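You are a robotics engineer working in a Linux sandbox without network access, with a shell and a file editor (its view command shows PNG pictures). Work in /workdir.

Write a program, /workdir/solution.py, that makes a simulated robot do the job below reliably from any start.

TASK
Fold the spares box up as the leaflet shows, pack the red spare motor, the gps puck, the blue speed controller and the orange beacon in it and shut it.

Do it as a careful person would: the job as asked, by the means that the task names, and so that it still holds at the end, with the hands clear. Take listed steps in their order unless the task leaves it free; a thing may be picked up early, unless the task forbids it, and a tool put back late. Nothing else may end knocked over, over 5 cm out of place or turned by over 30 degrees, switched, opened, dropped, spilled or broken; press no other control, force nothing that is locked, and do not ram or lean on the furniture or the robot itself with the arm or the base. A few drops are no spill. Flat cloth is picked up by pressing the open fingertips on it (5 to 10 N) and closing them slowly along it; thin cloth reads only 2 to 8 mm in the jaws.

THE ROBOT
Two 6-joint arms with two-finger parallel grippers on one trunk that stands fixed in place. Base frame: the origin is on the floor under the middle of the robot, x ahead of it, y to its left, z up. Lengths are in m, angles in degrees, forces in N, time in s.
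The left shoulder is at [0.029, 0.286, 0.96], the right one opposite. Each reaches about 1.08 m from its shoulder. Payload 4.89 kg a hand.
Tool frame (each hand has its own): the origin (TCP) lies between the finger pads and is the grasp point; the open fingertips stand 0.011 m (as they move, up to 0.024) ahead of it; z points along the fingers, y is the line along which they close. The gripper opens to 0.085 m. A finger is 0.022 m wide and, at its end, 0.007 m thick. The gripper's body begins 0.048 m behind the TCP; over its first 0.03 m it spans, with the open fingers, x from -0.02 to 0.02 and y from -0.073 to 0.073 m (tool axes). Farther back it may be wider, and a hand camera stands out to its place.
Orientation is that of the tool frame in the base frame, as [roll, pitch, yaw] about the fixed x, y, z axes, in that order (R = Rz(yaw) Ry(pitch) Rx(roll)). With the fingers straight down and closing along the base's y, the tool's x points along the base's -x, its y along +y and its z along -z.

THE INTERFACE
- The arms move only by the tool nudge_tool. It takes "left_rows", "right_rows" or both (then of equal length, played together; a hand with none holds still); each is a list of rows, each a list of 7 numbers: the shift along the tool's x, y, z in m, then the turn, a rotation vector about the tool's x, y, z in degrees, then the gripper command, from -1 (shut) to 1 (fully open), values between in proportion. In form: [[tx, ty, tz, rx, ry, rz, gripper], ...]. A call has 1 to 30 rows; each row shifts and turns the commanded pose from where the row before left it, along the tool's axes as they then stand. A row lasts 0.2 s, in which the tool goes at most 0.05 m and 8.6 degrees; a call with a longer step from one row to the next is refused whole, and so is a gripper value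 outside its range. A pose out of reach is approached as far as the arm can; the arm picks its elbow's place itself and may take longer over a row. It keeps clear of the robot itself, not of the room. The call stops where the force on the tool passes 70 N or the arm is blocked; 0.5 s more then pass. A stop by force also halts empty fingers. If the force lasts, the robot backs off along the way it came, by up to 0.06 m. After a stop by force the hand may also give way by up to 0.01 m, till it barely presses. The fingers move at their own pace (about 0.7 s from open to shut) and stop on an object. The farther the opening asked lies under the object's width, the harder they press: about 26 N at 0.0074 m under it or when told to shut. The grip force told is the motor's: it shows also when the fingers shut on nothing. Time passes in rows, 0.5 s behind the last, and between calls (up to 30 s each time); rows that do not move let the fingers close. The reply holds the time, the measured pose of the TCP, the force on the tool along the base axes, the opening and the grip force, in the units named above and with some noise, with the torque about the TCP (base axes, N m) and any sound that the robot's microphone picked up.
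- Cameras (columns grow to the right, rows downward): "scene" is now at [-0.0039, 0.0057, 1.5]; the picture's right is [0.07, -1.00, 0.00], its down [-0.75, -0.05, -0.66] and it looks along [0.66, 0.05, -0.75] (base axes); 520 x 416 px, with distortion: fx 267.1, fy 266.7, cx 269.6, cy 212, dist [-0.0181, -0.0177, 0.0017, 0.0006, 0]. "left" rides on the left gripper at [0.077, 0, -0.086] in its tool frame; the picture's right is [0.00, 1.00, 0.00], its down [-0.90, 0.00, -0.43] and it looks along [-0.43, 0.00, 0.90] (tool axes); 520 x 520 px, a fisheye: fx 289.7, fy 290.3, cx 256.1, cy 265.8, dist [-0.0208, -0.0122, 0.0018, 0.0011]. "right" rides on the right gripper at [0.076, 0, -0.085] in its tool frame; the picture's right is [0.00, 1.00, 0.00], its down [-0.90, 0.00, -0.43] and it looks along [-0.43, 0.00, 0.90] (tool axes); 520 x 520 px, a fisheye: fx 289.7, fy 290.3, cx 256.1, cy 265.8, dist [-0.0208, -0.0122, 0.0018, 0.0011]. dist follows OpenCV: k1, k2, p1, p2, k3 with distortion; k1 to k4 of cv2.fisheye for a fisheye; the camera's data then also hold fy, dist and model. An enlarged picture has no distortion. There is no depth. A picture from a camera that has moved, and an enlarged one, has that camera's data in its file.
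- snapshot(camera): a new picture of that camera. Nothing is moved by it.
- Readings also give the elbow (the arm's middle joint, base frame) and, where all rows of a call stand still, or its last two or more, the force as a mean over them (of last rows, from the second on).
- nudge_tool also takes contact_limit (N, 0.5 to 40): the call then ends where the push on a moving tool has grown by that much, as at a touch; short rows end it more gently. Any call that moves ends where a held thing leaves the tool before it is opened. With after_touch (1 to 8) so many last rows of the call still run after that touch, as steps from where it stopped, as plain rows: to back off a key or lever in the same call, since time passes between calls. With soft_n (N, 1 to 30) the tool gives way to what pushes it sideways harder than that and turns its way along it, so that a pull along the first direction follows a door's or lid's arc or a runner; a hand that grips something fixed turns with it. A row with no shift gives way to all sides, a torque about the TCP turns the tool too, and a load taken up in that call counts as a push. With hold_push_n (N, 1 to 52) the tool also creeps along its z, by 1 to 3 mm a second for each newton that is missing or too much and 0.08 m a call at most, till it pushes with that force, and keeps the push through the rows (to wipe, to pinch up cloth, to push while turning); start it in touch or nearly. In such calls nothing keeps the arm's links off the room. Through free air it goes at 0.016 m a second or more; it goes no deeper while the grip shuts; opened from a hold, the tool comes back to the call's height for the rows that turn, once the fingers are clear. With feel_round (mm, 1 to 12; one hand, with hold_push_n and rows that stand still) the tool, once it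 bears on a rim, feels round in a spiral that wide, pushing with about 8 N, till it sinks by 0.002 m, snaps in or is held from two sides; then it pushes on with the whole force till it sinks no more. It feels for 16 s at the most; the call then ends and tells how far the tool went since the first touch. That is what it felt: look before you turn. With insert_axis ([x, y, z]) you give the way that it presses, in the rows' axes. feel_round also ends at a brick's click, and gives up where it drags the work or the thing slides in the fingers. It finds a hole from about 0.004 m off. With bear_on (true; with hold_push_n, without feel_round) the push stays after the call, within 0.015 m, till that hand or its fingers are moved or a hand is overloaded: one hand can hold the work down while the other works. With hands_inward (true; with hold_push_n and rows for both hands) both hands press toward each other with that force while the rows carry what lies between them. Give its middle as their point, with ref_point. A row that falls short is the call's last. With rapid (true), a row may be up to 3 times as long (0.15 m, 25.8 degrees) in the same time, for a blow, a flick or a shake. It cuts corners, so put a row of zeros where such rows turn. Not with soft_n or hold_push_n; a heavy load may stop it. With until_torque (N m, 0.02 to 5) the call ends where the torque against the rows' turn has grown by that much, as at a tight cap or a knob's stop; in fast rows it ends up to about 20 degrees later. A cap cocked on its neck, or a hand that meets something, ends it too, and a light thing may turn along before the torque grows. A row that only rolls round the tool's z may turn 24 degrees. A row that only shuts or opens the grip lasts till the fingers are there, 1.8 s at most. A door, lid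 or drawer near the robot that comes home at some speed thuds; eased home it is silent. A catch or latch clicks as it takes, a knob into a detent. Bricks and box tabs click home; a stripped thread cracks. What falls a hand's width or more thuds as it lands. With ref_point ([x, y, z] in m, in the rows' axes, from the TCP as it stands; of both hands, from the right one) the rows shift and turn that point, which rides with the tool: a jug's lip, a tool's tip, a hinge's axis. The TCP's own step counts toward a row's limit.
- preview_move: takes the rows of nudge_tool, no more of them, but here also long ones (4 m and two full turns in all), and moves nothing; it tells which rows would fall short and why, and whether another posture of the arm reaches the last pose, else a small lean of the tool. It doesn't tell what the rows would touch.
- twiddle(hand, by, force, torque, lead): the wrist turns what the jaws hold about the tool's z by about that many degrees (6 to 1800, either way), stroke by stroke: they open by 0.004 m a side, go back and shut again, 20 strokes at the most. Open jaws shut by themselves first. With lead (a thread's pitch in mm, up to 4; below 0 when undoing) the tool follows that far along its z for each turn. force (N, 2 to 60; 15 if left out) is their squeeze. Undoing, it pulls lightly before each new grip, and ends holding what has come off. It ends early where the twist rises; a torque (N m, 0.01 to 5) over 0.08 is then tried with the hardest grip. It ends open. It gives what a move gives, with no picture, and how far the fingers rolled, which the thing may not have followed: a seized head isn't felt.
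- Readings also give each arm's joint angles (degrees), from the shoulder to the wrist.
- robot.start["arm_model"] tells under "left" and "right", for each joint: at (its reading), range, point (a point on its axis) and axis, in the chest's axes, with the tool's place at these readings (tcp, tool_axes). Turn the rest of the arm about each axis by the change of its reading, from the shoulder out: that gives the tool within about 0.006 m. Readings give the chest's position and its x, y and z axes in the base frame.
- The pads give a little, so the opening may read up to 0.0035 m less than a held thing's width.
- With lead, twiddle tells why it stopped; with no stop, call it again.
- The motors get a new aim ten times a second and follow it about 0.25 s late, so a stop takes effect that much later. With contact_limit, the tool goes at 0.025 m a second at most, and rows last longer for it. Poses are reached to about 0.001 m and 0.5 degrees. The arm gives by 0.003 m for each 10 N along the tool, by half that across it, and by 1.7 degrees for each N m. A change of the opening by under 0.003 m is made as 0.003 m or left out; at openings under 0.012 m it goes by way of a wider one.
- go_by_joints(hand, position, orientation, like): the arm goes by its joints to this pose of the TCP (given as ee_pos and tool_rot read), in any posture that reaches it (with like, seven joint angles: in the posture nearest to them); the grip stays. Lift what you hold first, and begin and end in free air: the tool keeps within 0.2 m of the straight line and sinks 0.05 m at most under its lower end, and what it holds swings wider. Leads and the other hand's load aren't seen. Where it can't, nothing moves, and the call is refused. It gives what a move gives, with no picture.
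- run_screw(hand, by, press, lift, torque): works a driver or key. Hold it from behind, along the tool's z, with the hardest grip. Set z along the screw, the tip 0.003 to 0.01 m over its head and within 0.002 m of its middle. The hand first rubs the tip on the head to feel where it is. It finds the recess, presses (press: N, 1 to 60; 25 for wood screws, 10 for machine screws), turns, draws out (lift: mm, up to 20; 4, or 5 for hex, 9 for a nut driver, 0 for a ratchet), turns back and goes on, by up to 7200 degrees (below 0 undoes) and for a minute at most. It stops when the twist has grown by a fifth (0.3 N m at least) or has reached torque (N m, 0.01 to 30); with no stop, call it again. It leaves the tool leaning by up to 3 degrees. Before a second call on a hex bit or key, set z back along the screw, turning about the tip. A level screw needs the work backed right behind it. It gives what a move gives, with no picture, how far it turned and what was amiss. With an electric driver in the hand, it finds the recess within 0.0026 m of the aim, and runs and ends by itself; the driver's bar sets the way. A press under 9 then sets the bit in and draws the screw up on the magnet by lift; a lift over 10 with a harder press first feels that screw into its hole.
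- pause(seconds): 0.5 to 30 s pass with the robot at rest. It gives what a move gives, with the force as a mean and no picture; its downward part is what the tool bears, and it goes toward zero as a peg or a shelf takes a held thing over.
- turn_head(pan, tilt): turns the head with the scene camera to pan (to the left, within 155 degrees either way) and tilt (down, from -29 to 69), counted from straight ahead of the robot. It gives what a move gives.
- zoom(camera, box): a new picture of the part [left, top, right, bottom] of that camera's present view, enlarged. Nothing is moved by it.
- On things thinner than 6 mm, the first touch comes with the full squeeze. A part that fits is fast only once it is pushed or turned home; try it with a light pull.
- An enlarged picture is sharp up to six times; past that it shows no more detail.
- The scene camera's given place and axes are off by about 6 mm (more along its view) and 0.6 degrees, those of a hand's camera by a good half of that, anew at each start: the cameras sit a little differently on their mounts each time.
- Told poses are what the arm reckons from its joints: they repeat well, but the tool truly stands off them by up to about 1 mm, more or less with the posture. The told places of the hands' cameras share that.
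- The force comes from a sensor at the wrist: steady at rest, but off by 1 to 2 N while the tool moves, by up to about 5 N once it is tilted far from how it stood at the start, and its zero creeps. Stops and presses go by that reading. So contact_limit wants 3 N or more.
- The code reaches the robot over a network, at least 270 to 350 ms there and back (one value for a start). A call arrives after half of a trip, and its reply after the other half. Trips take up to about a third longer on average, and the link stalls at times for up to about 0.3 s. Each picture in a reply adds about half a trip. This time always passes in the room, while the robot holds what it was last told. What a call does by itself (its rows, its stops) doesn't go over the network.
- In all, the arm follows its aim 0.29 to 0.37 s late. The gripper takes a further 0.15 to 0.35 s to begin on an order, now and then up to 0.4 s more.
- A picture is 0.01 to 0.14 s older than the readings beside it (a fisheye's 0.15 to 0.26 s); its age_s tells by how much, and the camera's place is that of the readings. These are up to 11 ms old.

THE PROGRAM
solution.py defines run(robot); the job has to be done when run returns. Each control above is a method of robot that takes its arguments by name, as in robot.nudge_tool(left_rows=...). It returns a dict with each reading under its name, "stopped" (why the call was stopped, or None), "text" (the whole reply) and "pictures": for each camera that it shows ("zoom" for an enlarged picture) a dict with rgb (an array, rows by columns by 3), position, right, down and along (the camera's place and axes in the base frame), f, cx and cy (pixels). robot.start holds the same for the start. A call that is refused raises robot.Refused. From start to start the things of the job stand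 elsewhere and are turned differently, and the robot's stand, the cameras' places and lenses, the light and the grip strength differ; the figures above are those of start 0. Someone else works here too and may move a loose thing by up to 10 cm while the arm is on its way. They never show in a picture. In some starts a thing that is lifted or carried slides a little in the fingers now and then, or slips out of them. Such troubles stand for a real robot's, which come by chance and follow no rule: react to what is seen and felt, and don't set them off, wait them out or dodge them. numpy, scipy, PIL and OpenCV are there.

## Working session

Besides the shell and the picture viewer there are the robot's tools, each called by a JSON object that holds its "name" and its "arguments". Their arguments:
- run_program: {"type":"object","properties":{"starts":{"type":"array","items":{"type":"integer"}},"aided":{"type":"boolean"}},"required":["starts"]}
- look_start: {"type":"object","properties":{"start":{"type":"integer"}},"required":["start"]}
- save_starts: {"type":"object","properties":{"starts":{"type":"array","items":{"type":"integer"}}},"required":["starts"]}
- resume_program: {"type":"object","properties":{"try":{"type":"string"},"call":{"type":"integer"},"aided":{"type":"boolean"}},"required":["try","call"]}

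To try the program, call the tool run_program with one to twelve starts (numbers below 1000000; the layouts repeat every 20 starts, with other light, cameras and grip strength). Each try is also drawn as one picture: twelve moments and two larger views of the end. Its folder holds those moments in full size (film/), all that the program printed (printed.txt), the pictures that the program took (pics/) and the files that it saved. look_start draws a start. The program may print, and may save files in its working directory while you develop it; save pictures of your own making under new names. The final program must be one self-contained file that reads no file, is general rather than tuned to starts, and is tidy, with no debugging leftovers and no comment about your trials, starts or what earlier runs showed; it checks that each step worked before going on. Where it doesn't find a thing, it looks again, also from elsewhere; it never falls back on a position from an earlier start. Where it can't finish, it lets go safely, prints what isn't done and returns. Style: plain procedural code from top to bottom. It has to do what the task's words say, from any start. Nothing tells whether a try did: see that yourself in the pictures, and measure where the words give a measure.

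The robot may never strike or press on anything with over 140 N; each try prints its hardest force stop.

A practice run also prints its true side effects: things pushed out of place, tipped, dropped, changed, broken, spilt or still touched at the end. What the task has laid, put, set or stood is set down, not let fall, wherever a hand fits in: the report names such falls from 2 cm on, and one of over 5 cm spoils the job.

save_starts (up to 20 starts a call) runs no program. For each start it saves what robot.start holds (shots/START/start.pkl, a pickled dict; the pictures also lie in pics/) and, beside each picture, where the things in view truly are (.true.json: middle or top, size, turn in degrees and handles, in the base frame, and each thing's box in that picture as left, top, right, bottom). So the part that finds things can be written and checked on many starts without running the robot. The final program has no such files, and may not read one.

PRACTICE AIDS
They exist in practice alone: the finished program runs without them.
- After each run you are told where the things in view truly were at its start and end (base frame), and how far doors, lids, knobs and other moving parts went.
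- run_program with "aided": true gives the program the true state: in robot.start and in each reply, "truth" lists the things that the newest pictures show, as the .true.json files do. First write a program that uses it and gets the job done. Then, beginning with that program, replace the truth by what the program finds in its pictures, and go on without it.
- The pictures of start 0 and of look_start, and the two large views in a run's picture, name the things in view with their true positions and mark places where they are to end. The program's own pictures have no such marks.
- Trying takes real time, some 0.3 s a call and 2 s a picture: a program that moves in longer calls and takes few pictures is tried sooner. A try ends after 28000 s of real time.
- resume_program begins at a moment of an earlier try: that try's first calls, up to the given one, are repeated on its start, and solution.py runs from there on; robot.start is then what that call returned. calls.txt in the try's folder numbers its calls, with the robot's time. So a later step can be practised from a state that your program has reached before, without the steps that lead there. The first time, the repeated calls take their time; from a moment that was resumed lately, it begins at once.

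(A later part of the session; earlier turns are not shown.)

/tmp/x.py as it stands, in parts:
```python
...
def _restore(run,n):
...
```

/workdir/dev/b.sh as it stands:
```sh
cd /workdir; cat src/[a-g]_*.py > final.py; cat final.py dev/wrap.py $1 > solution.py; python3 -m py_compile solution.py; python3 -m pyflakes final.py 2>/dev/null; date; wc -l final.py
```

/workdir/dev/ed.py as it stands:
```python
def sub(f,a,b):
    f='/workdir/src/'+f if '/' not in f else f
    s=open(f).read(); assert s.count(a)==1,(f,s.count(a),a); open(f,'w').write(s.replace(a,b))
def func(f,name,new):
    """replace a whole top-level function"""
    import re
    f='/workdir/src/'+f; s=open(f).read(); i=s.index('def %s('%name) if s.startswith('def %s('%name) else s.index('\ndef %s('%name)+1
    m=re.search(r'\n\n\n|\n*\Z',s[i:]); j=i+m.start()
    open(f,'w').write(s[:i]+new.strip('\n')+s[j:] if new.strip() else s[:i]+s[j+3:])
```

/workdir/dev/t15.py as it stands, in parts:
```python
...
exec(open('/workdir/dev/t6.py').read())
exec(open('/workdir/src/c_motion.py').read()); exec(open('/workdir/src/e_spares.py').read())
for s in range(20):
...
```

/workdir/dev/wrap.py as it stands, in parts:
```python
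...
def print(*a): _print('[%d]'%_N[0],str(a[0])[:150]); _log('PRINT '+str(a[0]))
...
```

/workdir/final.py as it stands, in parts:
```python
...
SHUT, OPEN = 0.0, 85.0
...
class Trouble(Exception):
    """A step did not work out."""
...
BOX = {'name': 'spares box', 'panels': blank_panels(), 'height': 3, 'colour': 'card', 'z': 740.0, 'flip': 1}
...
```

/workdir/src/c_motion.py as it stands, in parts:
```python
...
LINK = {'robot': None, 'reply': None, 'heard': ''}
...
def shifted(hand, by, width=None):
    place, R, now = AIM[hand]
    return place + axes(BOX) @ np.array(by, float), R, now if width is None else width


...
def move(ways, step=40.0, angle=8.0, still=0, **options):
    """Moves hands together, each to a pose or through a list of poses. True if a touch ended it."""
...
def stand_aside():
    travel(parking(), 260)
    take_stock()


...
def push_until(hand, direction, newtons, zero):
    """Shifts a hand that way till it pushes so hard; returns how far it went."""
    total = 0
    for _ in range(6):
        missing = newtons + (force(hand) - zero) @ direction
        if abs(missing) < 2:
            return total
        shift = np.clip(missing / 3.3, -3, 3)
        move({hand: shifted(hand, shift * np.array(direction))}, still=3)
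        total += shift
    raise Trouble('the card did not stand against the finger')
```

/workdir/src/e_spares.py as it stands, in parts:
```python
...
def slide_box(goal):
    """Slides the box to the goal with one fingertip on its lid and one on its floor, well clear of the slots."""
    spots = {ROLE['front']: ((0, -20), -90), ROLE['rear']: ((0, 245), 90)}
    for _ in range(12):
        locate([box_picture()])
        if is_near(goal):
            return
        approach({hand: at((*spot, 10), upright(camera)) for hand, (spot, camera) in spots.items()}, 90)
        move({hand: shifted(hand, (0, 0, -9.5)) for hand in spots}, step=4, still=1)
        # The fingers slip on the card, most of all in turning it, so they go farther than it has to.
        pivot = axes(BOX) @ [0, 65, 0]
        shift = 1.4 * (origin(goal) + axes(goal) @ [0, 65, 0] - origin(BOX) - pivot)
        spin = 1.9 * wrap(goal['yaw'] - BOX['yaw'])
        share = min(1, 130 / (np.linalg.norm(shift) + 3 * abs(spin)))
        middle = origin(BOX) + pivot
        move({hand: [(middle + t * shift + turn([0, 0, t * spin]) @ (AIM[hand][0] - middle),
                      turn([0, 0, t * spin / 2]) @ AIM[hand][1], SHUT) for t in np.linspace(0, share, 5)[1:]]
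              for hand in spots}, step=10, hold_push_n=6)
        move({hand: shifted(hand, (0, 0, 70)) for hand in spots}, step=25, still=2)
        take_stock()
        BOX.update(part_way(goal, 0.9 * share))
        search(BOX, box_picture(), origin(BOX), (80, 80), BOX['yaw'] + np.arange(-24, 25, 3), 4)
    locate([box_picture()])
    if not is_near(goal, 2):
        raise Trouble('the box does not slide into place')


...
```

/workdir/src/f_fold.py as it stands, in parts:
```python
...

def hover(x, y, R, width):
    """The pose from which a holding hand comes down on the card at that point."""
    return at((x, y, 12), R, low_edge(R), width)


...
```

View /workdir/pics/m.png

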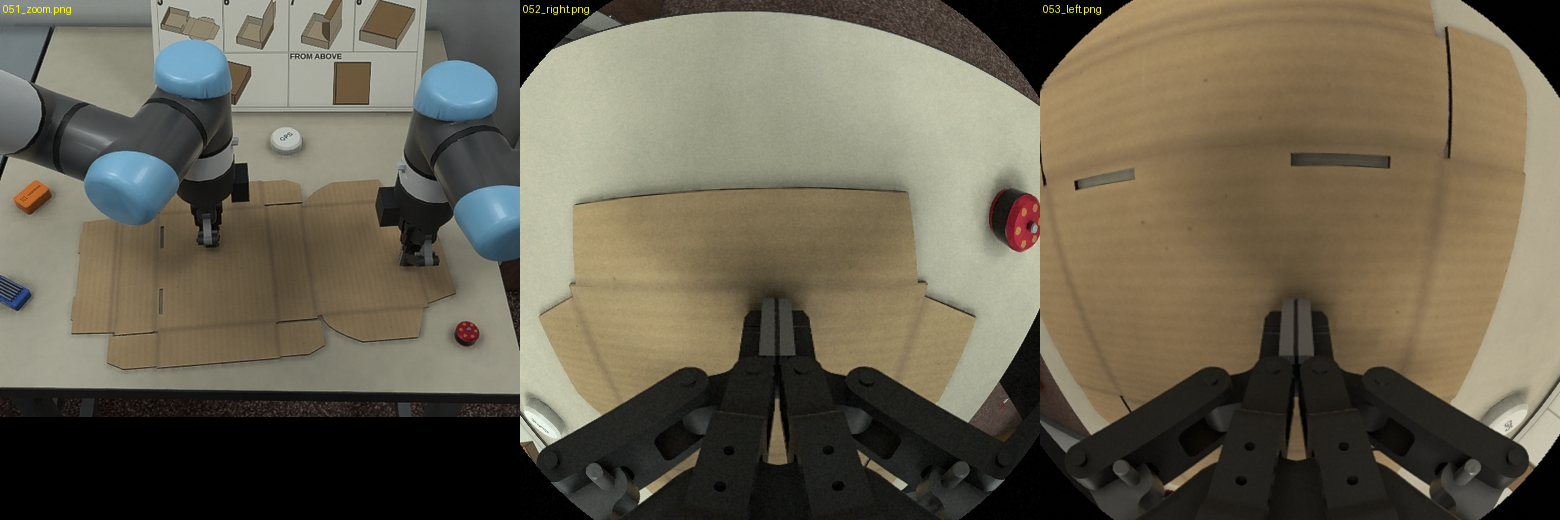

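```bash
cd /workdir; cat > /tmp/e.py <<'EOF'
import sys; sys.path.insert(0,'dev')
from ed import *
sub('f_fold.py', '''def hover(x, y, R, width):
    """The pose from which a holding hand comes down on the card at that point."""''',
'''def hover(x, y, R, width=OPEN):
    """The pose from which a holding hand comes down on the card there. Half-open fingers would splay."""''')
s=open('src/f_fold.py').read()
import re
n0=len(re.findall(r'hover\(.*\), (?:OPEN|55)\)', s))
s=re.sub(r'(hover\([^\n]*?leaning\([^()]*\)), (?:OPEN|55)\)', r'\1)', s)
open('src/f_fold.py','w').write(s); print(n0)
sub('c_motion.py', """        total += shift
    raise Trouble(""", """        total += shift
    move({hand: shifted(hand, -(total + 5) * np.array(direction))}, step=4)
    raise Trouble(""")
sub('e_spares.py', "((0, 245), 90)", "((0, 235), 90)")
sub('e_spares.py', "step=10, hold_push_n=6)\n", "step=10, hold_push_n=6, contact_limit=25)\n")
sub('e_spares.py', "well clear of the slots", "clear of slots and creases")
EOF
python3 /tmp/e.py; grep -n "hover(" src/f_fold.py; cat > /tmp/x4.py <<'EOF'

def run(robot):
    LINK.update(robot=robot, reply=robot.start)
    _restore(0,0)
    try: slide_box(dict(BOX,x=505,y=65,yaw=180.0))
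    except Trouble as e: print(e)
    stand_aside()
EOF
. dev/mk.sh; mk 077_start514 032 /tmp/x4.py
```

```text
6
12:def hover(x, y, R, width=OPEN):
54:    hold = hover(-40 * sx, 0, leaning(azimuth + 180, 30, 0))
72:    hold = hover(0, -115 * sy, leaning(-90 * sy, 15, -90 * sy))
93:    approach({holder: hover(0, 28, leaning(90, 25, 90)), hand: pose_at(0, 110, 8)}, 110)
117:    approach({holder: hover(0, 115, leaning(90, 15, 90)), hand: pose_at(start, 100, 95 - start, off=6)}, 150)
161:    approach({holder: hover(0, 108, leaning(90, 40, 90), SHUT), hand: pose_at(0, 165)}, 110)
178:    hold = hover(x, 205, leaning(azimuth + 180, tilt, 0))
184:    hold = hover(0, 140, leaning(-90, 10, -90))
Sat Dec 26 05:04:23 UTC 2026
1442 final.py
```

{"name": "resume_program", "arguments": {"try": "076_start514", "call": 32, "aided": true}}

```text
start 514: the program ran to its end; ended at 112 s after 35 calls; force stops 0; side effects: none; picture: runs/080_start514/film.png
truly, at the start (base frame, m): spares box middle [0.47, 0.108, 0.741], turned -164.0 degrees; red spare motor middle [0.415, -0.203, 0.751], turned -156.0 degrees; spares box inside top [0.47, 0.106, 0.743], turned -164.0 degrees; gps puck middle [0.704, -0.019, 0.749], turned -48.0 degrees; blue speed controller middle [0.432, 0.338, 0.748], turned -117.0 degrees; orange beacon middle [0.587, 0.343, 0.749], turned 146.0 degrees; spares box lid middle [0.523, -0.082, 0.741], turned to 0.0 degrees (shut 90.0, open 0.0); spares box lid flap middle [0.548, -0.17, 0.741], turned to 0.0 degrees (shut 90.0, open 0.0); spares box left lid wing middle [0.626, -0.057, 0.741], turned to 0.0 degrees (shut 90.0, open 0.0); spares box back wall middle [0.497, 0.01, 0.741], turned to -0.0 degrees (shut 90.0, open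 0.0); spares box right lid wing middle [0.422, -0.114, 0.741], turned to 0.0 degrees (shut 90.0, open 0.0); spares box left back ear middle [0.609, 0.042, 0.741], turned to 0.0 degrees (shut 90.0, open 0.0); spares box right back ear middle [0.385, -0.021, 0.741], turned to 0.0 degrees (shut 90.0, open 0.0); gps mast middle [0.777, 0.667, 0.79], turned 90.0 degrees; spares box left front ear middle [0.554, 0.238, 0.741], turned to -0.0 degrees (shut 90.0, open 0.0); gold thumb nut middle [0.712, 0.665, 0.759], turned 90.0 degrees
truly, at the end (base frame, m): spares box middle [0.499, 0.065, 0.741], turned -179.0 degrees; red spare motor middle [0.381, -0.239, 0.751], turned -156.0 degrees; spares box inside top [0.5, 0.063, 0.743], turned -179.0 degrees; gps puck middle [0.704, -0.019, 0.749], turned -48.0 degrees; blue speed controller middle [0.432, 0.338, 0.748], turned -117.0 degrees; orange beacon middle [0.587, 0.343, 0.749], turned 146.0 degrees; spares box lid flap middle [0.504, -0.224, 0.742], turned to 0.1 degrees (shut 90.0, open 0.0); spares box inner wall middle [0.497, 0.221, 0.742], turned to -0.0 degrees (shut 90.0, open 0.0); spares box wall top middle [0.498, 0.194, 0.742], turned to -0.0 degrees (shut 90.0, open 0.0); spares box front wall middle [0.498, 0.166, 0.742], turned to 0.0 degrees (shut 90.0, open 0.0); spares box right front ear middle [0.382, 0.165, 0.742], turned to 0.0 degrees (shut 90.0, open 0.0); spares box right lid wing middle [0.397, -0.137, 0.742], turned to 0.1 degrees (shut 90.0, open 0.0); spares box lid middle [0.502, -0.133, 0.741], turned to -0.0 degrees (shut 90.0, open 0.0); spares box left front ear middle [0.614, 0.169, 0.742], turned to 0.0 degrees (shut 90.0, open 0.0); spares box left lid wing middle [0.608, -0.134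, 0.742], turned to 0.1 degrees (shut 90.0, open 0.0); orange push-on propeller middle [0.507, 0.725, 0.761], turned 0.0 degrees
truly, parts that move: spares box lid turns from 90 (shut) to 0 (open) degrees: 0 at the start, 0 to 0 on the way, -0 at the end; spares box lid flap turns from 90 (shut) to 0 (open) degrees: 0 at the start, 0 to 0.1 on the way, 0.1 at the end; spares box left lid wing turns from 90 (shut) to 0 (open) degrees: 0 at the start, 0 to 0.1 on the way, 0.1 at the end; spares box back wall turns from 90 (shut) to 0 (open) degrees: -0 at the start, -0 to -0 on the way, 0 at the end; spares box right lid wing turns from 90 (shut) to 0 (open) degrees: 0 at the start, 0 to 0.1 on the way, 0.1 at the end; spares box left back ear turns from 90 (shut) to 0 (open) degrees: 0 at the start, 0 to 0.1 on the way, 0.1 at the end; spares box right back ear turns from 90 (shut) to 0 (open) degrees: 0 at the start, 0 to 0 on the way, 0 at the end; spares box left front ear turns from 90 (shut) to 0 (open) degrees: -0 at the start, -0 to -0 on the way, 0 at the end
```

```bash
cd /workdir; cut -c1-230 runs/080_start514/log.txt
```

```text
[2 60] locate at 471,108,-164.3 z740.2 ERR -0.9,0.3 max 1.3
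[3 65] travel:545<approach:683 |l -0.0,-19.7,67.2 e -0.1,0.3,1.0 F 0.0,-0.7,0.7 w0 |r -1.5,235.6,65.7 e -1.4,0.6,-0.5 F 0.6,0.0,0.3 w0
[4 65] locate at 471,108,-164.3 z740.2 ERR -0.7,0.1 max 1.3
[5 67] approach:689<slide_box:997 |l 0.0,-19.3,10.9 e -0.1,0.7,0.9 F -0.1,-0.1,0.3 w0 |r -1.5,235.9,10.1 e -1.5,0.8,0.1 F 0.4,0.1,0.1 w0
[6 69] slide_box:998<run:1537 |l -0.3,-19.2,3.2 e -0.4,0.8,2.7 F -0.3,-0.0,3.2 w0 |r -1.1,235.6,2.6 e -1.0,0.6,2.1 F 1.6,0.7,6.0 w0
[7 73] slide_box:1005<run:1537 |l -40.3,44.8,3.0 e -0.1,1.2,2.5 F 1.0,-1.9,3.4 w0 |r 65.2,275.4,2.8 e -1.1,0.3,2.3 F -1.2,-1.6,5.2 w0
[8 75] slide_box:1008<run:1537 |l -40.1,44.5,72.1 e 0.0,0.9,1.6 F 0.3,-0.4,0.2 w0 |r 66.1,275.6,70.2 e -0.4,0.5,-0.3 F 0.8,-0.0,-0.2 w0
[10 75] locate at 486,74,-175.6 z740.2 ERR -0.7,-0.2 max 1.1
[11 78] travel:545<approach:683 |l -0.2,-20.4,66.5 e -0.2,-0.3,0.3 F -0.8,-0.7,-0.1 w0 |r -0.5,234.8,66.1 e -0.5,-0.2,-0.1 F 0.6,0.4,-0.1 w0
[12 78] locate at 486,74,-175.6 z740.2 ERR -0.7,-0.0 max 1.1
[13 80] approach:689<slide_box:997 |l -0.5,-19.8,10.4 e -0.5,0.3,0.4 F 0.2,-0.5,0.4 w0 |r -0.4,234.5,10.0 e -0.5,-0.5,-0.0 F 0.7,0.3,0.5 w0
[14 82] slide_box:998<run:1537 |l -0.3,-19.8,3.0 e -0.2,0.3,2.5 F 1.3,-1.3,6.9 w0 |r -0.4,234.8,2.3 e -0.4,-0.2,1.8 F 1.4,0.5,6.1 w0
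[15 83] slide_box:1005<run:1537 |l -12.1,-15.3,3.0 e -0.4,-0.7,2.5 F 0.4,-0.3,1.2 w0 |r 1.5,238.3,2.8 e -0.1,0.0,2.3 F 0.8,-0.3,0.8 w0 True
[16 85] slide_box:1008<run:1537 |l -11.4,-15.7,72.9 e 0.3,-1.1,2.4 F 0.7,-0.5,0.4 w0 |r 1.7,238.5,72.5 e 0.1,0.2,2.0 F 0.7,0.2,0.2 w0
[18 85] locate at 491,70,-176.9 z740.2 ERR -0.9,0.1 max 1.3
[19 88] travel:545<approach:683 |l -0.1,-20.0,66.6 e -0.1,0.0,0.4 F -0.3,-0.3,0.8 w0 |r -0.4,235.0,66.4 e -0.4,0.1,0.2 F 0.7,-0.2,0.3 w0
[20 88] locate at 491,70,-177.0 z740.2 ERR -0.7,0.1 max 1.1
[21 90] approach:689<slide_box:997 |l -0.1,-20.0,10.0 e -0.1,0.1,-0.0 F 0.2,-0.4,0.0 w0 |r 0.1,234.6,9.7 e 0.0,-0.3,-0.3 F 0.4,0.4,0.0 w0
[22 92] slide_box:998<run:1537 |l -0.2,-19.8,2.9 e -0.2,0.2,2.4 F 1.3,-1.6,8.0 w0 |r 0.1,234.7,2.4 e 0.0,-0.2,1.9 F 1.6,0.7,5.1 w0
[23 94] slide_box:1005<run:1537 |l -22.1,-11.2,3.0 e 0.5,0.1,2.5 F 2.5,0.3,3.2 w0 |r 1.7,241.7,2.5 e -1.4,-0.6,2.0 F -1.0,-3.9,6.1 w0
[24 96] slide_box:1008<run:1537 |l -23.4,-11.4,71.8 e -0.7,0.0,1.3 F 0.1,-0.8,-0.2 w0 |r 2.8,242.6,70.2 e -0.3,0.3,-0.3 F 1.0,0.2,0.0 w0
[26 96] locate at 498,65,-178.8 z740.2 ERR -0.7,-0.2 max 0.9
[27 98] travel:545<approach:683 |l 0.2,-19.8,66.2 e 0.3,0.2,0.0 F -0.0,-0.7,0.3 w0 |r 0.6,234.9,66.0 e 0.6,-0.1,-0.2 F 0.6,0.2,0.1 w0
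[28 98] locate at 498,65,-178.8 z740.2 ERR -0.7,-0.3 max 0.8
[29 100] approach:689<slide_box:997 |l 0.9,-19.7,9.7 e 0.9,0.4,-0.3 F -0.1,-0.3,0.4 w0 |r 0.5,235.0,9.3 e 0.4,0.0,-0.7 F 0.4,0.2,-0.1 w0
[30 102] slide_box:998<run:1537 |l 0.4,-19.6,3.1 e 0.5,0.4,2.6 F 1.6,-1.8,8.1 w0 |r 0.5,234.8,2.5 e 0.4,-0.2,2.0 F 2.3,0.6,6.7 w0
[31 104] slide_box:1005<run:1537 |l -10.0,-19.3,2.8 e 1.0,0.7,2.3 F 3.4,-1.3,6.2 w0 |r -0.1,234.8,2.5 e 0.7,0.1,2.0 F 2.0,1.1,7.7 w0
[32 106] slide_box:1008<run:1537 |l -10.6,-19.7,70.9 e 0.4,0.4,0.4 F 0.5,-0.4,0.5 w0 |r -0.2,234.6,70.1 e 0.6,-0.1,-0.4 F 0.8,0.2,0.1 w0
[34 106] locate at 500,65,-179.1 z740.2 ERR -0.9,-0.2 max 1.3
[35 112] travel:545<stand_aside:560 |l 45.1,-336.5,239.2 e -0.1,-0.6,-0.8 F 0.0,0.0,0.4 w0 |r 56.6,463.2,240.1 e -0.6,-0.8,0.1 F 0.4,-0.2,0.1 w0
```

```bash
cd /workdir; python3 - <<'EOF'
import sys; sys.path.insert(0,'dev')
from ed import *
sub('e_spares.py', "hold_push_n=6, contact_limit=25)", "hold_push_n=6, contact_limit=40)")
EOF
sh dev/b.sh; awk 'length>120' final.py
```

```text
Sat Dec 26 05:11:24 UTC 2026
1442 final.py
```

{"name": "run_program", "arguments": {"starts": [530,430,600,601,603,606,608,609,610,613,614,618]}}

```text
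start 530: the program ran to its end; ended at 868 s after 378 calls; force stops 0; side effects: none; picture: runs/081_start530/film.png
truly, at the start (base frame, m): spares box middle [0.6, 0.118, 0.741], turned -166.0 degrees; red spare motor middle [0.47, -0.176, 0.751], turned 29.0 degrees; spares box inside top [0.6, 0.117, 0.743], turned -166.0 degrees; gps puck middle [0.548, -0.283, 0.749], turned 141.0 degrees; blue speed controller middle [0.792, 0.065, 0.748], turned 31.0 degrees; orange beacon middle [0.722, 0.332, 0.749], turned -89.0 degrees; spares box lid flap middle [0.67, -0.162, 0.741], turned to 0.0 degrees (shut 90.0, open 0.0); spares box front wall middle [0.575, 0.217, 0.741], turned to -0.0 degrees (shut 90.0, open 0.0); spares box wall top middle [0.568, 0.244, 0.741], turned to -0.0 degrees (shut 90.0, open 0.0); spares box right front ear middle [0.462, 0.19, 0.741], turned to -0.0 degrees (shut 90.0, open 0.0); spares box inner wall middle [0.562, 0.27, 0.741], turned to 0.0 degrees (shut 90.0, open 0.0); spares box right side middle [0.487, 0.09, 0.741], turned to 0.0 degrees (shut 90.0, open 0.0); spares box left front ear middle [0.687, 0.246, 0.741], turned to -0.0 degrees (shut 90.0, open 0.0); spares box lid middle [0.647, -0.073, 0.741], turned to 0.0 degrees (shut 90.0, open 0.0); spares box left side middle [0.712, 0.147, 0.741], turned to 0.0 degrees (shut 90.0, open 0.0); spares box right lid wing middle [0.546, -0.102, 0.741], turned to 0.0 degrees (shut 90.0, open 0.0)
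truly, at the end (base frame, m): spares box middle [0.574, 0.091, 0.741], turned -180.0 degrees; spares box inside top [0.574, 0.089, 0.743], turned -180.0 degrees; spares box wall top middle [0.573, 0.165, 0.791], turned to 87.8 degrees (shut 90.0, open 0.0); spares box front wall middle [0.573, 0.168, 0.766], turned to 89.4 degrees (shut 90.0, open 0.0); spares box inner wall middle [0.573, 0.161, 0.767], turned to 91.3 degrees (shut 90.0, open 0.0); spares box lid flap middle [0.573, 0.156, 0.767], turned to 86.0 degrees (shut 90.0, open 0.0); spares box right side middle [0.482, 0.091, 0.766], turned to 89.8 degrees (shut 90.0, open 0.0); spares box right lid wing middle [0.49, 0.086, 0.77], turned to 100.7 degrees (shut 90.0, open 0.0); orange push-on propeller middle [0.607, 0.675, 0.761], turned 0.0 degrees; spares box lid middle [0.574, 0.084, 0.789], turned to 93.7 degrees (shut 90.0, open 0.0); green push-on propeller middle [0.657, 0.675, 0.761], turned 0.0 degrees; spares box left side middle [0.665, 0.092, 0.766], turned to 89.8 degrees (shut 90.0, open 0.0)
truly, parts that move: spares box lid flap turns from 90 (shut) to 0 (open) degrees: 0 at the start, 0 to 97.6 on the way, 86 at the end; spares box front wall turns from 90 (shut) to 0 (open) degrees: -0 at the start, -0.2 to 90.7 on the way, 89.4 at the end; spares box wall top turns from 90 (shut) to 0 (open) degrees: -0 at the start, -0 to 98.5 on the way, 87.8 at the end; spares box right front ear turns from 90 (shut) to 0 (open) degrees: -0 at the start, -28.9 to 150.9 on the way, 89.6 at the end; spares box inner wall turns from 90 (shut) to 0 (open) degrees: 0 at the start, 0 to 109.7 on the way, 91.3 at the end; spares box right side turns from 90 (shut) to 0 (open) degrees: 0 at the start,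 0 to 147 on the way, 89.8 at the end; spares box left front ear turns from 90 (shut) to 0 (open) degrees: -0 at the start, -27.9 to 149.8 on the way, 89.6 at the end; spares box lid turns from 90 (shut) to 0 (open) degrees: 0 at the start, -0.1 to 93.7 on the way, 93.7 at the end
end t 867.5

start 430: the program ran to its end; ended at 996 s after 419 calls; force stops 0; side effects: none; picture: runs/081_start430/film.png
truly, at the start (base frame, m): spares box middle [0.6, 0.118, 0.741], turned -166.0 degrees; red spare motor middle [0.47, -0.177, 0.751], turned 29.0 degrees; spares box inside top [0.6, 0.117, 0.743], turned -166.0 degrees; gps puck middle [0.548, -0.283, 0.749], turned 141.0 degrees; blue speed controller middle [0.792, 0.065, 0.748], turned 31.0 degrees; orange beacon middle [0.722, 0.331, 0.749], turned -89.0 degrees; spares box left front ear middle [0.687, 0.246, 0.741], turned to -0.0 degrees (shut 90.0, open 0.0); spares box left side middle [0.712, 0.146, 0.741], turned to 0.0 degrees (shut 90.0, open 0.0); spares box wall top middle [0.568, 0.244, 0.741], turned to -0.0 degrees (shut 90.0, open 0.0); spares box front wall middle [0.575, 0.216, 0.741], turned to -0.0 degrees (shut 90.0, open 0.0); spares box inner wall middle [0.562, 0.27, 0.741], turned to 0.0 degrees (shut 90.0, open 0.0); spares box left back ear middle [0.737, 0.049, 0.741], turned to 0.0 degrees (shut 90.0, open 0.0); spares box right lid wing middle [0.546, -0.102, 0.741], turned to 0.0 degrees (shut 90.0, open 0.0); spares box right front ear middle [0.462, 0.189, 0.741], turned to -0.0 degrees (shut 90.0, open 0.0); spares box back wall middle [0.624, 0.02, 0.741], turned to -0.0 degrees (shut 90.0, open 0.0); spares box lid middle [0.647, -0.073, 0.741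], turned to 0.0 degrees (shut 90.0, open 0.0)
truly, at the end (base frame, m): spares box inside top [0.578, 0.09, 0.743], turned 180.0 degrees; spares box wall top middle [0.578, 0.165, 0.791], turned to 86.5 degrees (shut 90.0, open 0.0); spares box front wall middle [0.578, 0.169, 0.766], turned to 89.4 degrees (shut 90.0, open 0.0); spares box inner wall middle [0.578, 0.161, 0.767], turned to 92.7 degrees (shut 90.0, open 0.0); spares box lid flap middle [0.578, 0.157, 0.767], turned to 86.0 degrees (shut 90.0, open 0.0); spares box right side middle [0.486, 0.092, 0.766], turned to 89.5 degrees (shut 90.0, open 0.0); spares box right lid wing middle [0.494, 0.088, 0.77], turned to 99.1 degrees (shut 90.0, open 0.0); orange push-on propeller middle [0.607, 0.675, 0.761], turned 0.0 degrees; spares box lid middle [0.578, 0.085, 0.789], turned to 93.7 degrees (shut 90.0, open 0.0); green push-on propeller middle [0.657, 0.675, 0.761], turned 0.0 degrees; spares box left side middle [0.67, 0.091, 0.766], turned to 89.4 degrees (shut 90.0, open 0.0)
truly, parts that move: spares box left front ear turns from 90 (shut) to 0 (open) degrees: -0 at the start, -27.6 to 151.8 on the way, 89.6 at the end; spares box left side turns from 90 (shut) to 0 (open) degrees: 0 at the start, 0 to 146.1 on the way, 89.4 at the end; spares box wall top turns from 90 (shut) to 0 (open) degrees: -0 at the start, -0 to 98.5 on the way, 86.5 at the end; spares box front wall turns from 90 (shut) to 0 (open) degrees: -0 at the start, -0.2 to 90.7 on the way, 89.4 at the end; spares box inner wall turns from 90 (shut) to 0 (open) degrees: 0 at the start, 0 to 108.3 on the way, 92.7 at the end; spares box left back ear turns from 90 (shut) to 0 (open) degrees: 0 at the start, -27.6 to 148.4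 on the way, 89.4 at the end; spares box right lid wing turns from 90 (shut) to 0 (open) degrees: 0 at the start, 0 to 167.8 on the way, 99.1 at the end; spares box right front ear turns from 90 (shut) to 0 (open) degrees: -0 at the start, -27.9 to 149.8 on the way, 89.6 at the end
[329] While packing: stopped in row 21 (right hand): the held thing left the tool.
[345] While packing: the blue speed controller had to be drawn clear.
[359] While packing: the blue speed controller had to be drawn clear.
end t 996.0

start 600: the program ran to its end; ended at 868 s after 384 calls; force stops 0; side effects: none; picture: runs/081_start600/film.png
truly, at the start (base frame, m): spares box middle [0.698, -0.055, 0.741], turned 5.0 degrees; red spare motor middle [0.729, -0.283, 0.751], turned 52.0 degrees; spares box inside top [0.698, -0.053, 0.743], turned 5.0 degrees; gps puck middle [0.532, -0.303, 0.749], turned 104.0 degrees; blue speed controller middle [0.825, 0.25, 0.748], turned 11.0 degrees; orange beacon middle [0.528, 0.295, 0.749], turned 56.0 degrees; spares box left lid wing middle [0.577, 0.136, 0.741], turned to 0.0 degrees (shut 90.0, open 0.0); spares box left front ear middle [0.591, -0.166, 0.741], turned to -0.0 degrees (shut 90.0, open 0.0); spares box inner wall middle [0.711, -0.211, 0.741], turned to 0.0 degrees (shut 90.0, open 0.0); spares box wall top middle [0.709, -0.184, 0.741], turned to -0.0 degrees (shut 90.0, open 0.0); spares box left back ear middle [0.575, 0.036, 0.741], turned to 0.0 degrees (shut 90.0, open 0.0); spares box front wall middle [0.706, -0.156, 0.741], turned to -0.0 degrees (shut 90.0, open 0.0); spares box lid middle [0.683, 0.142, 0.741], turned to 0.0 degrees (shut 90.0, open 0.0); spares box lid flap middle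 [0.675, 0.233, 0.741], turned to 0.0 degrees (shut 90.0, open 0.0); spares box back wall middle [0.69, 0.046, 0.741], turned to -0.0 degrees (shut 90.0, open 0.0); spares box left side middle [0.583, -0.064, 0.741], turned to 0.0 degrees (shut 90.0, open 0.0)
truly, at the end (base frame, m): spares box middle [0.581, -0.068, 0.741], turned 1.0 degrees; spares box wall top middle [0.582, -0.142, 0.791], turned to 87.2 degrees (shut 90.0, open 0.0); spares box front wall middle [0.582, -0.145, 0.766], turned to 89.4 degrees (shut 90.0, open 0.0); spares box inner wall middle [0.582, -0.138, 0.767], turned to 91.9 degrees (shut 90.0, open 0.0); spares box lid flap middle [0.582, -0.134, 0.769], turned to 86.6 degrees (shut 90.0, open 0.0); orange push-on propeller middle [0.607, 0.675, 0.761], turned 0.0 degrees; spares box left side middle [0.489, -0.069, 0.766], turned to 89.5 degrees (shut 90.0, open 0.0); spares box left lid wing middle [0.497, -0.065, 0.771], turned to 99.6 degrees (shut 90.0, open 0.0); green push-on propeller middle [0.657, 0.675, 0.761], turned 0.0 degrees; spares box lid middle [0.581, -0.061, 0.79], turned to 93.1 degrees (shut 90.0, open 0.0)
truly, parts that move: spares box left lid wing turns from 90 (shut) to 0 (open) degrees: 0 at the start, 0 to 168.5 on the way, 99.6 at the end; spares box left front ear turns from 90 (shut) to 0 (open) degrees: -0 at the start, -26.9 to 148.2 on the way, 89.6 at the end; spares box inner wall turns from 90 (shut) to 0 (open) degrees: 0 at the start, 0 to 108.6 on the way, 91.9 at the end; spares box wall top turns from 90 (shut) to 0 (open) degrees: -0 at the start, -0 to 98.6 on the way, 87.2 at the end; spares box left back ear turns from 90 (shut) to 0 (open) degrees: 0 at the start, -26.8 to 151.1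 on the way, 89.4 at the end; spares box front wall turns from 90 (shut) to 0 (open) degrees: -0 at the start, -0.2 to 90.6 on the way, 89.4 at the end; spares box lid turns from 90 (shut) to 0 (open) degrees: 0 at the start, -0.1 to 93.1 on the way, 93.1 at the end; spares box lid flap turns from 90 (shut) to 0 (open) degrees: 0 at the start, 0 to 97.3 on the way, 86.6 at the end
end t 868.1

start 601: the program ran to its end; ended at 814 s after 364 calls; force stops 0; side effects: none; picture: runs/081_start601/film.png
truly, at the start (base frame, m): spares box middle [0.585, 0.008, 0.741], turned 31.0 degrees; red spare motor middle [0.59, -0.287, 0.751], turned -37.0 degrees; spares box inside top [0.584, 0.01, 0.743], turned 31.0 degrees; gps puck middle [0.797, -0.193, 0.749], turned 148.0 degrees; blue speed controller middle [0.829, 0.245, 0.748], turned -18.0 degrees; orange beacon middle [0.745, 0.293, 0.749], turned -22.0 degrees; spares box inner wall middle [0.664, -0.127, 0.741], turned to -0.0 degrees (shut 90.0, open 0.0); spares box lid middle [0.485, 0.178, 0.741], turned to -0.0 degrees (shut 90.0, open 0.0); spares box wall top middle [0.65, -0.103, 0.741], turned to -0.0 degrees (shut 90.0, open 0.0); spares box right lid wing middle [0.574, 0.234, 0.741], turned to 0.0 degrees (shut 90.0, open 0.0); spares box left front ear middle [0.537, -0.139, 0.741], turned to -0.0 degrees (shut 90.0, open 0.0); spares box front wall middle [0.636, -0.079, 0.741], turned to -0.0 degrees (shut 90.0, open 0.0); spares box lid flap middle [0.438, 0.257, 0.741], turned to 0.0 degrees (shut 90.0, open 0.0); spares box back wall middle [0.533, 0.095, 0.741], turned to -0.0 degrees (shut 90.0, open 0.0); spares box right back ear middle [0.634, 0.154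, 0.741], turned to 0.0 degrees (shut 90.0, open 0.0); spares box left lid wing middle [0.392, 0.127, 0.741], turned to 0.0 degrees (shut 90.0, open 0.0)
truly, at the end (base frame, m): spares box middle [0.579, -0.055, 0.741], turned 2.0 degrees; spares box wall top middle [0.581, -0.129, 0.791], turned to 87.6 degrees (shut 90.0, open 0.0); spares box front wall middle [0.581, -0.132, 0.766], turned to 89.4 degrees (shut 90.0, open 0.0); spares box inner wall middle [0.581, -0.125, 0.767], turned to 91.6 degrees (shut 90.0, open 0.0); spares box lid flap middle [0.581, -0.121, 0.769], turned to 86.6 degrees (shut 90.0, open 0.0); orange push-on propeller middle [0.607, 0.675, 0.761], turned 0.0 degrees; spares box left side middle [0.487, -0.058, 0.766], turned to 89.3 degrees (shut 90.0, open 0.0); spares box left lid wing middle [0.495, -0.054, 0.771], turned to 99.7 degrees (shut 90.0, open 0.0); green push-on propeller middle [0.657, 0.675, 0.761], turned 0.0 degrees; spares box lid middle [0.578, -0.048, 0.79], turned to 93.1 degrees (shut 90.0, open 0.0)
truly, parts that move: spares box inner wall turns from 90 (shut) to 0 (open) degrees: -0 at the start, -0 to 108.7 on the way, 91.6 at the end; spares box lid turns from 90 (shut) to 0 (open) degrees: -0 at the start, -0.1 to 93.1 on the way, 93.1 at the end; spares box wall top turns from 90 (shut) to 0 (open) degrees: -0 at the start, -0 to 98.6 on the way, 87.6 at the end; spares box right lid wing turns from 90 (shut) to 0 (open) degrees: 0 at the start, 0 to 169.5 on the way, 100.2 at the end; spares box left front ear turns from 90 (shut) to 0 (open) degrees: -0 at the start, -24.8 to 151.9 on the way, 89.6 at the end; spares box front wall turns from 90 (shut) to 0 (open) degrees: -0 at the start, -0.2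 to 90.7 on the way, 89.4 at the end; spares box lid flap turns from 90 (shut) to 0 (open) degrees: 0 at the start, 0 to 98.8 on the way, 86.6 at the end; spares box back wall turns from 90 (shut) to 0 (open) degrees: -0 at the start, -0.6 to 90.5 on the way, 87.5 at the end
end t 814.3

start 603: the program ran to its end; ended at 808 s after 366 calls; force stops 0; side effects: none; picture: runs/081_start603/film.png
truly, at the start (base frame, m): spares box middle [0.553, 0.031, 0.741], turned -164.0 degrees; red spare motor middle [0.81, -0.299, 0.751], turned -40.0 degrees; spares box inside top [0.554, 0.029, 0.743], turned -164.0 degrees; gps puck middle [0.742, -0.266, 0.749], turned 166.0 degrees; blue speed controller middle [0.525, 0.279, 0.748], turned 13.0 degrees; orange beacon middle [0.698, 0.242, 0.749], turned -92.0 degrees; spares box lid middle [0.607, -0.159, 0.741], turned to 0.0 degrees (shut 90.0, open 0.0); spares box left front ear middle [0.637, 0.161, 0.741], turned to -0.0 degrees (shut 90.0, open 0.0); spares box right lid wing middle [0.506, -0.191, 0.741], turned to 0.0 degrees (shut 90.0, open 0.0); spares box lid flap middle [0.632, -0.247, 0.741], turned to 0.0 degrees (shut 90.0, open 0.0); spares box back wall middle [0.581, -0.067, 0.741], turned to -0.0 degrees (shut 90.0, open 0.0); spares box right back ear middle [0.469, -0.097, 0.741], turned to 0.0 degrees (shut 90.0, open 0.0); spares box left lid wing middle [0.709, -0.133, 0.741], turned to 0.0 degrees (shut 90.0, open 0.0); spares box inner wall middle [0.511, 0.182, 0.741], turned to -0.0 degrees (shut 90.0, open 0.0); spares box wall top middle [0.519, 0.155, 0.741], turned to -0.0 degrees (shut 90.0, open 0.0); spares box left side middle [0.665, 0.062, 0.741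], turned to 0.0 degrees (shut 90.0, open 0.0)
truly, at the end (base frame, m): spares box middle [0.576, 0.045, 0.741], turned -178.0 degrees; spares box inside top [0.576, 0.044, 0.743], turned -178.0 degrees; spares box wall top middle [0.574, 0.119, 0.791], turned to 87.2 degrees (shut 90.0, open 0.0); spares box front wall middle [0.574, 0.122, 0.766], turned to 89.4 degrees (shut 90.0, open 0.0); spares box inner wall middle [0.574, 0.115, 0.767], turned to 91.9 degrees (shut 90.0, open 0.0); spares box lid flap middle [0.574, 0.111, 0.769], turned to 86.5 degrees (shut 90.0, open 0.0); orange push-on propeller middle [0.607, 0.675, 0.761], turned 0.0 degrees; green push-on propeller middle [0.657, 0.675, 0.761], turned 0.0 degrees; spares box right side middle [0.484, 0.043, 0.766], turned to 89.3 degrees (shut 90.0, open 0.0); spares box right lid wing middle [0.492, 0.039, 0.771], turned to 99.3 degrees (shut 90.0, open 0.0); spares box lid middle [0.576, 0.038, 0.79], turned to 93.1 degrees (shut 90.0, open 0.0)
truly, parts that move: spares box lid turns from 90 (shut) to 0 (open) degrees: 0 at the start, -0.1 to 93.1 on the way, 93.1 at the end; spares box left front ear turns from 90 (shut) to 0 (open) degrees: -0 at the start, -26.9 to 149.2 on the way, 89.6 at the end; spares box right lid wing turns from 90 (shut) to 0 (open) degrees: 0 at the start, 0 to 168 on the way, 99.3 at the end; spares box lid flap turns from 90 (shut) to 0 (open) degrees: 0 at the start, 0 to 96.8 on the way, 86.5 at the end; spares box back wall turns from 90 (shut) to 0 (open) degrees: -0 at the start, -0.6 to 90.5 on the way, 87.5 at the end; spares box right back ear turns from 90 (shut) to 0 (open) degrees: 0 at the start, -26.1 to 153 on the way, 89.4 at the end; spares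 box left lid wing turns from 90 (shut) to 0 (open) degrees: 0 at the start, 0 to 170.2 on the way, 100.5 at the end; spares box inner wall turns from 90 (shut) to 0 (open) degrees: -0 at the start, -0 to 108.3 on the way, 91.9 at the end
end t 807.5

start 606: the program ran to its end; ended at 930 s after 418 calls; force stops 0; side effects: none; picture: runs/081_start606/film.png
truly, at the start (base frame, m): spares box middle [0.461, -0.039, 0.741], turned 149.0 degrees; red spare motor middle [0.598, -0.256, 0.751], turned -74.0 degrees; spares box inside top [0.461, -0.04, 0.743], turned 149.0 degrees; gps puck middle [0.732, -0.276, 0.749], turned 4.0 degrees; blue speed controller middle [0.605, 0.256, 0.748], turned 28.0 degrees; orange beacon middle [0.663, 0.155, 0.749], turned 29.0 degrees; spares box inner wall middle [0.543, 0.095, 0.741], turned to -0.0 degrees (shut 90.0, open 0.0); box leaflet middle [0.858, -0.014, 0.873], turned -86.0 degrees; spares box left back ear middle [0.508, -0.185, 0.741], turned to 0.0 degrees (shut 90.0, open 0.0); spares box wall top middle [0.529, 0.071, 0.741], turned to -0.0 degrees (shut 90.0, open 0.0); spares box left side middle [0.561, -0.099, 0.741], turned to 0.0 degrees (shut 90.0, open 0.0); spares box front wall middle [0.514, 0.048, 0.741], turned to -0.0 degrees (shut 90.0, open 0.0); spares box left front ear middle [0.614, -0.012, 0.741], turned to -0.0 degrees (shut 90.0, open 0.0); spares box left lid wing middle [0.447, -0.265, 0.741], turned to 0.0 degrees (shut 90.0, open 0.0); light switch rocker middle [0.986, -0.45, 1.193], turned to 7.0 degrees (shut -7.0, open 7.0); spares box right front ear middle [0.416, 0.109, 0.741], turned to -0.0 degrees (shut 90.0, open 0.0)
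truly, at the end (base frame, m): spares box middle [0.509, 0.036, 0.741], turned 179.0 degrees; orange push-on propeller middle [0.507, 0.575, 0.761], turned 0.0 degrees; green push-on propeller middle [0.557, 0.575, 0.761], turned 0.0 degrees; green push-on propeller middle [0.607, 0.575, 0.761], turned 0.0 degrees; orange push-on propeller middle [0.657, 0.575, 0.761], turned 0.0 degrees; spares box wall top middle [0.511, 0.109, 0.791], turned to 87.9 degrees (shut 90.0, open 0.0); propeller board middle [0.647, 0.575, 0.754], turned -90.0 degrees; gold thumb nut middle [0.712, 0.515, 0.759], turned 90.0 degrees; spares box front wall middle [0.511, 0.113, 0.766], turned to 89.4 degrees (shut 90.0, open 0.0); spares box inner wall middle [0.51, 0.105, 0.767], turned to 91.3 degrees (shut 90.0, open 0.0); spares box lid flap middle [0.51, 0.101, 0.768], turned to 86.4 degrees (shut 90.0, open 0.0); gps mast middle [0.777, 0.517, 0.79], turned 90.0 degrees; gold thumb nut middle [0.712, 0.573, 0.759], turned 90.0 degrees; spares box lid middle [0.509, 0.029, 0.789], turned to 93.3 degrees (shut 90.0, open 0.0); spares box back wall middle [0.507, -0.042, 0.766], turned to 87.5 degrees (shut 90.0, open 0.0); spares box right side middle [0.417, 0.038, 0.766], turned to 89.6 degrees (shut 90.0, open 0.0)
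truly, parts that move: spares box inner wall turns from 90 (shut) to 0 (open) degrees: -0 at the start, -0 to 108.8 on the way, 91.3 at the end; spares box left back ear turns from 90 (shut) to 0 (open) degrees: 0 at the start, -24.8 to 150 on the way, 89.4 at the end; spares box wall top turns from 90 (shut) to 0 (open) degrees: -0 at the start, -0 to 98.5 on the way, 87.9 at the end; spares box left side turns from 90 (shut) to 0 (open) degrees: 0 at the start, 0 to 145.1 on the way, 89.5 at the end; spares box front wall turns from 90 (shut) to 0 (open) degrees: -0 at the start, -0.2 to 90.6 on the way, 89.4 at the end; spares box left front ear turns from 90 (shut) to 0 (open) degrees: -0 at the start, -24.8 to 149.9 on the way, 89.6 at the end; spares box left lid wing turns from 90 (shut) to 0 (open) degrees: 0 at the start, 0 to 168.1 on the way, 99.3 at the end; light switch rocker turns from -7 (shut) to 7 (open) degrees: 7 at the start, 7 to 7 on the way, 7 at the end
end t 929.8

start 608: the program ran to its end; ended at 852 s after 373 calls; force stops 0; side effects: none; picture: runs/081_start608/film.png
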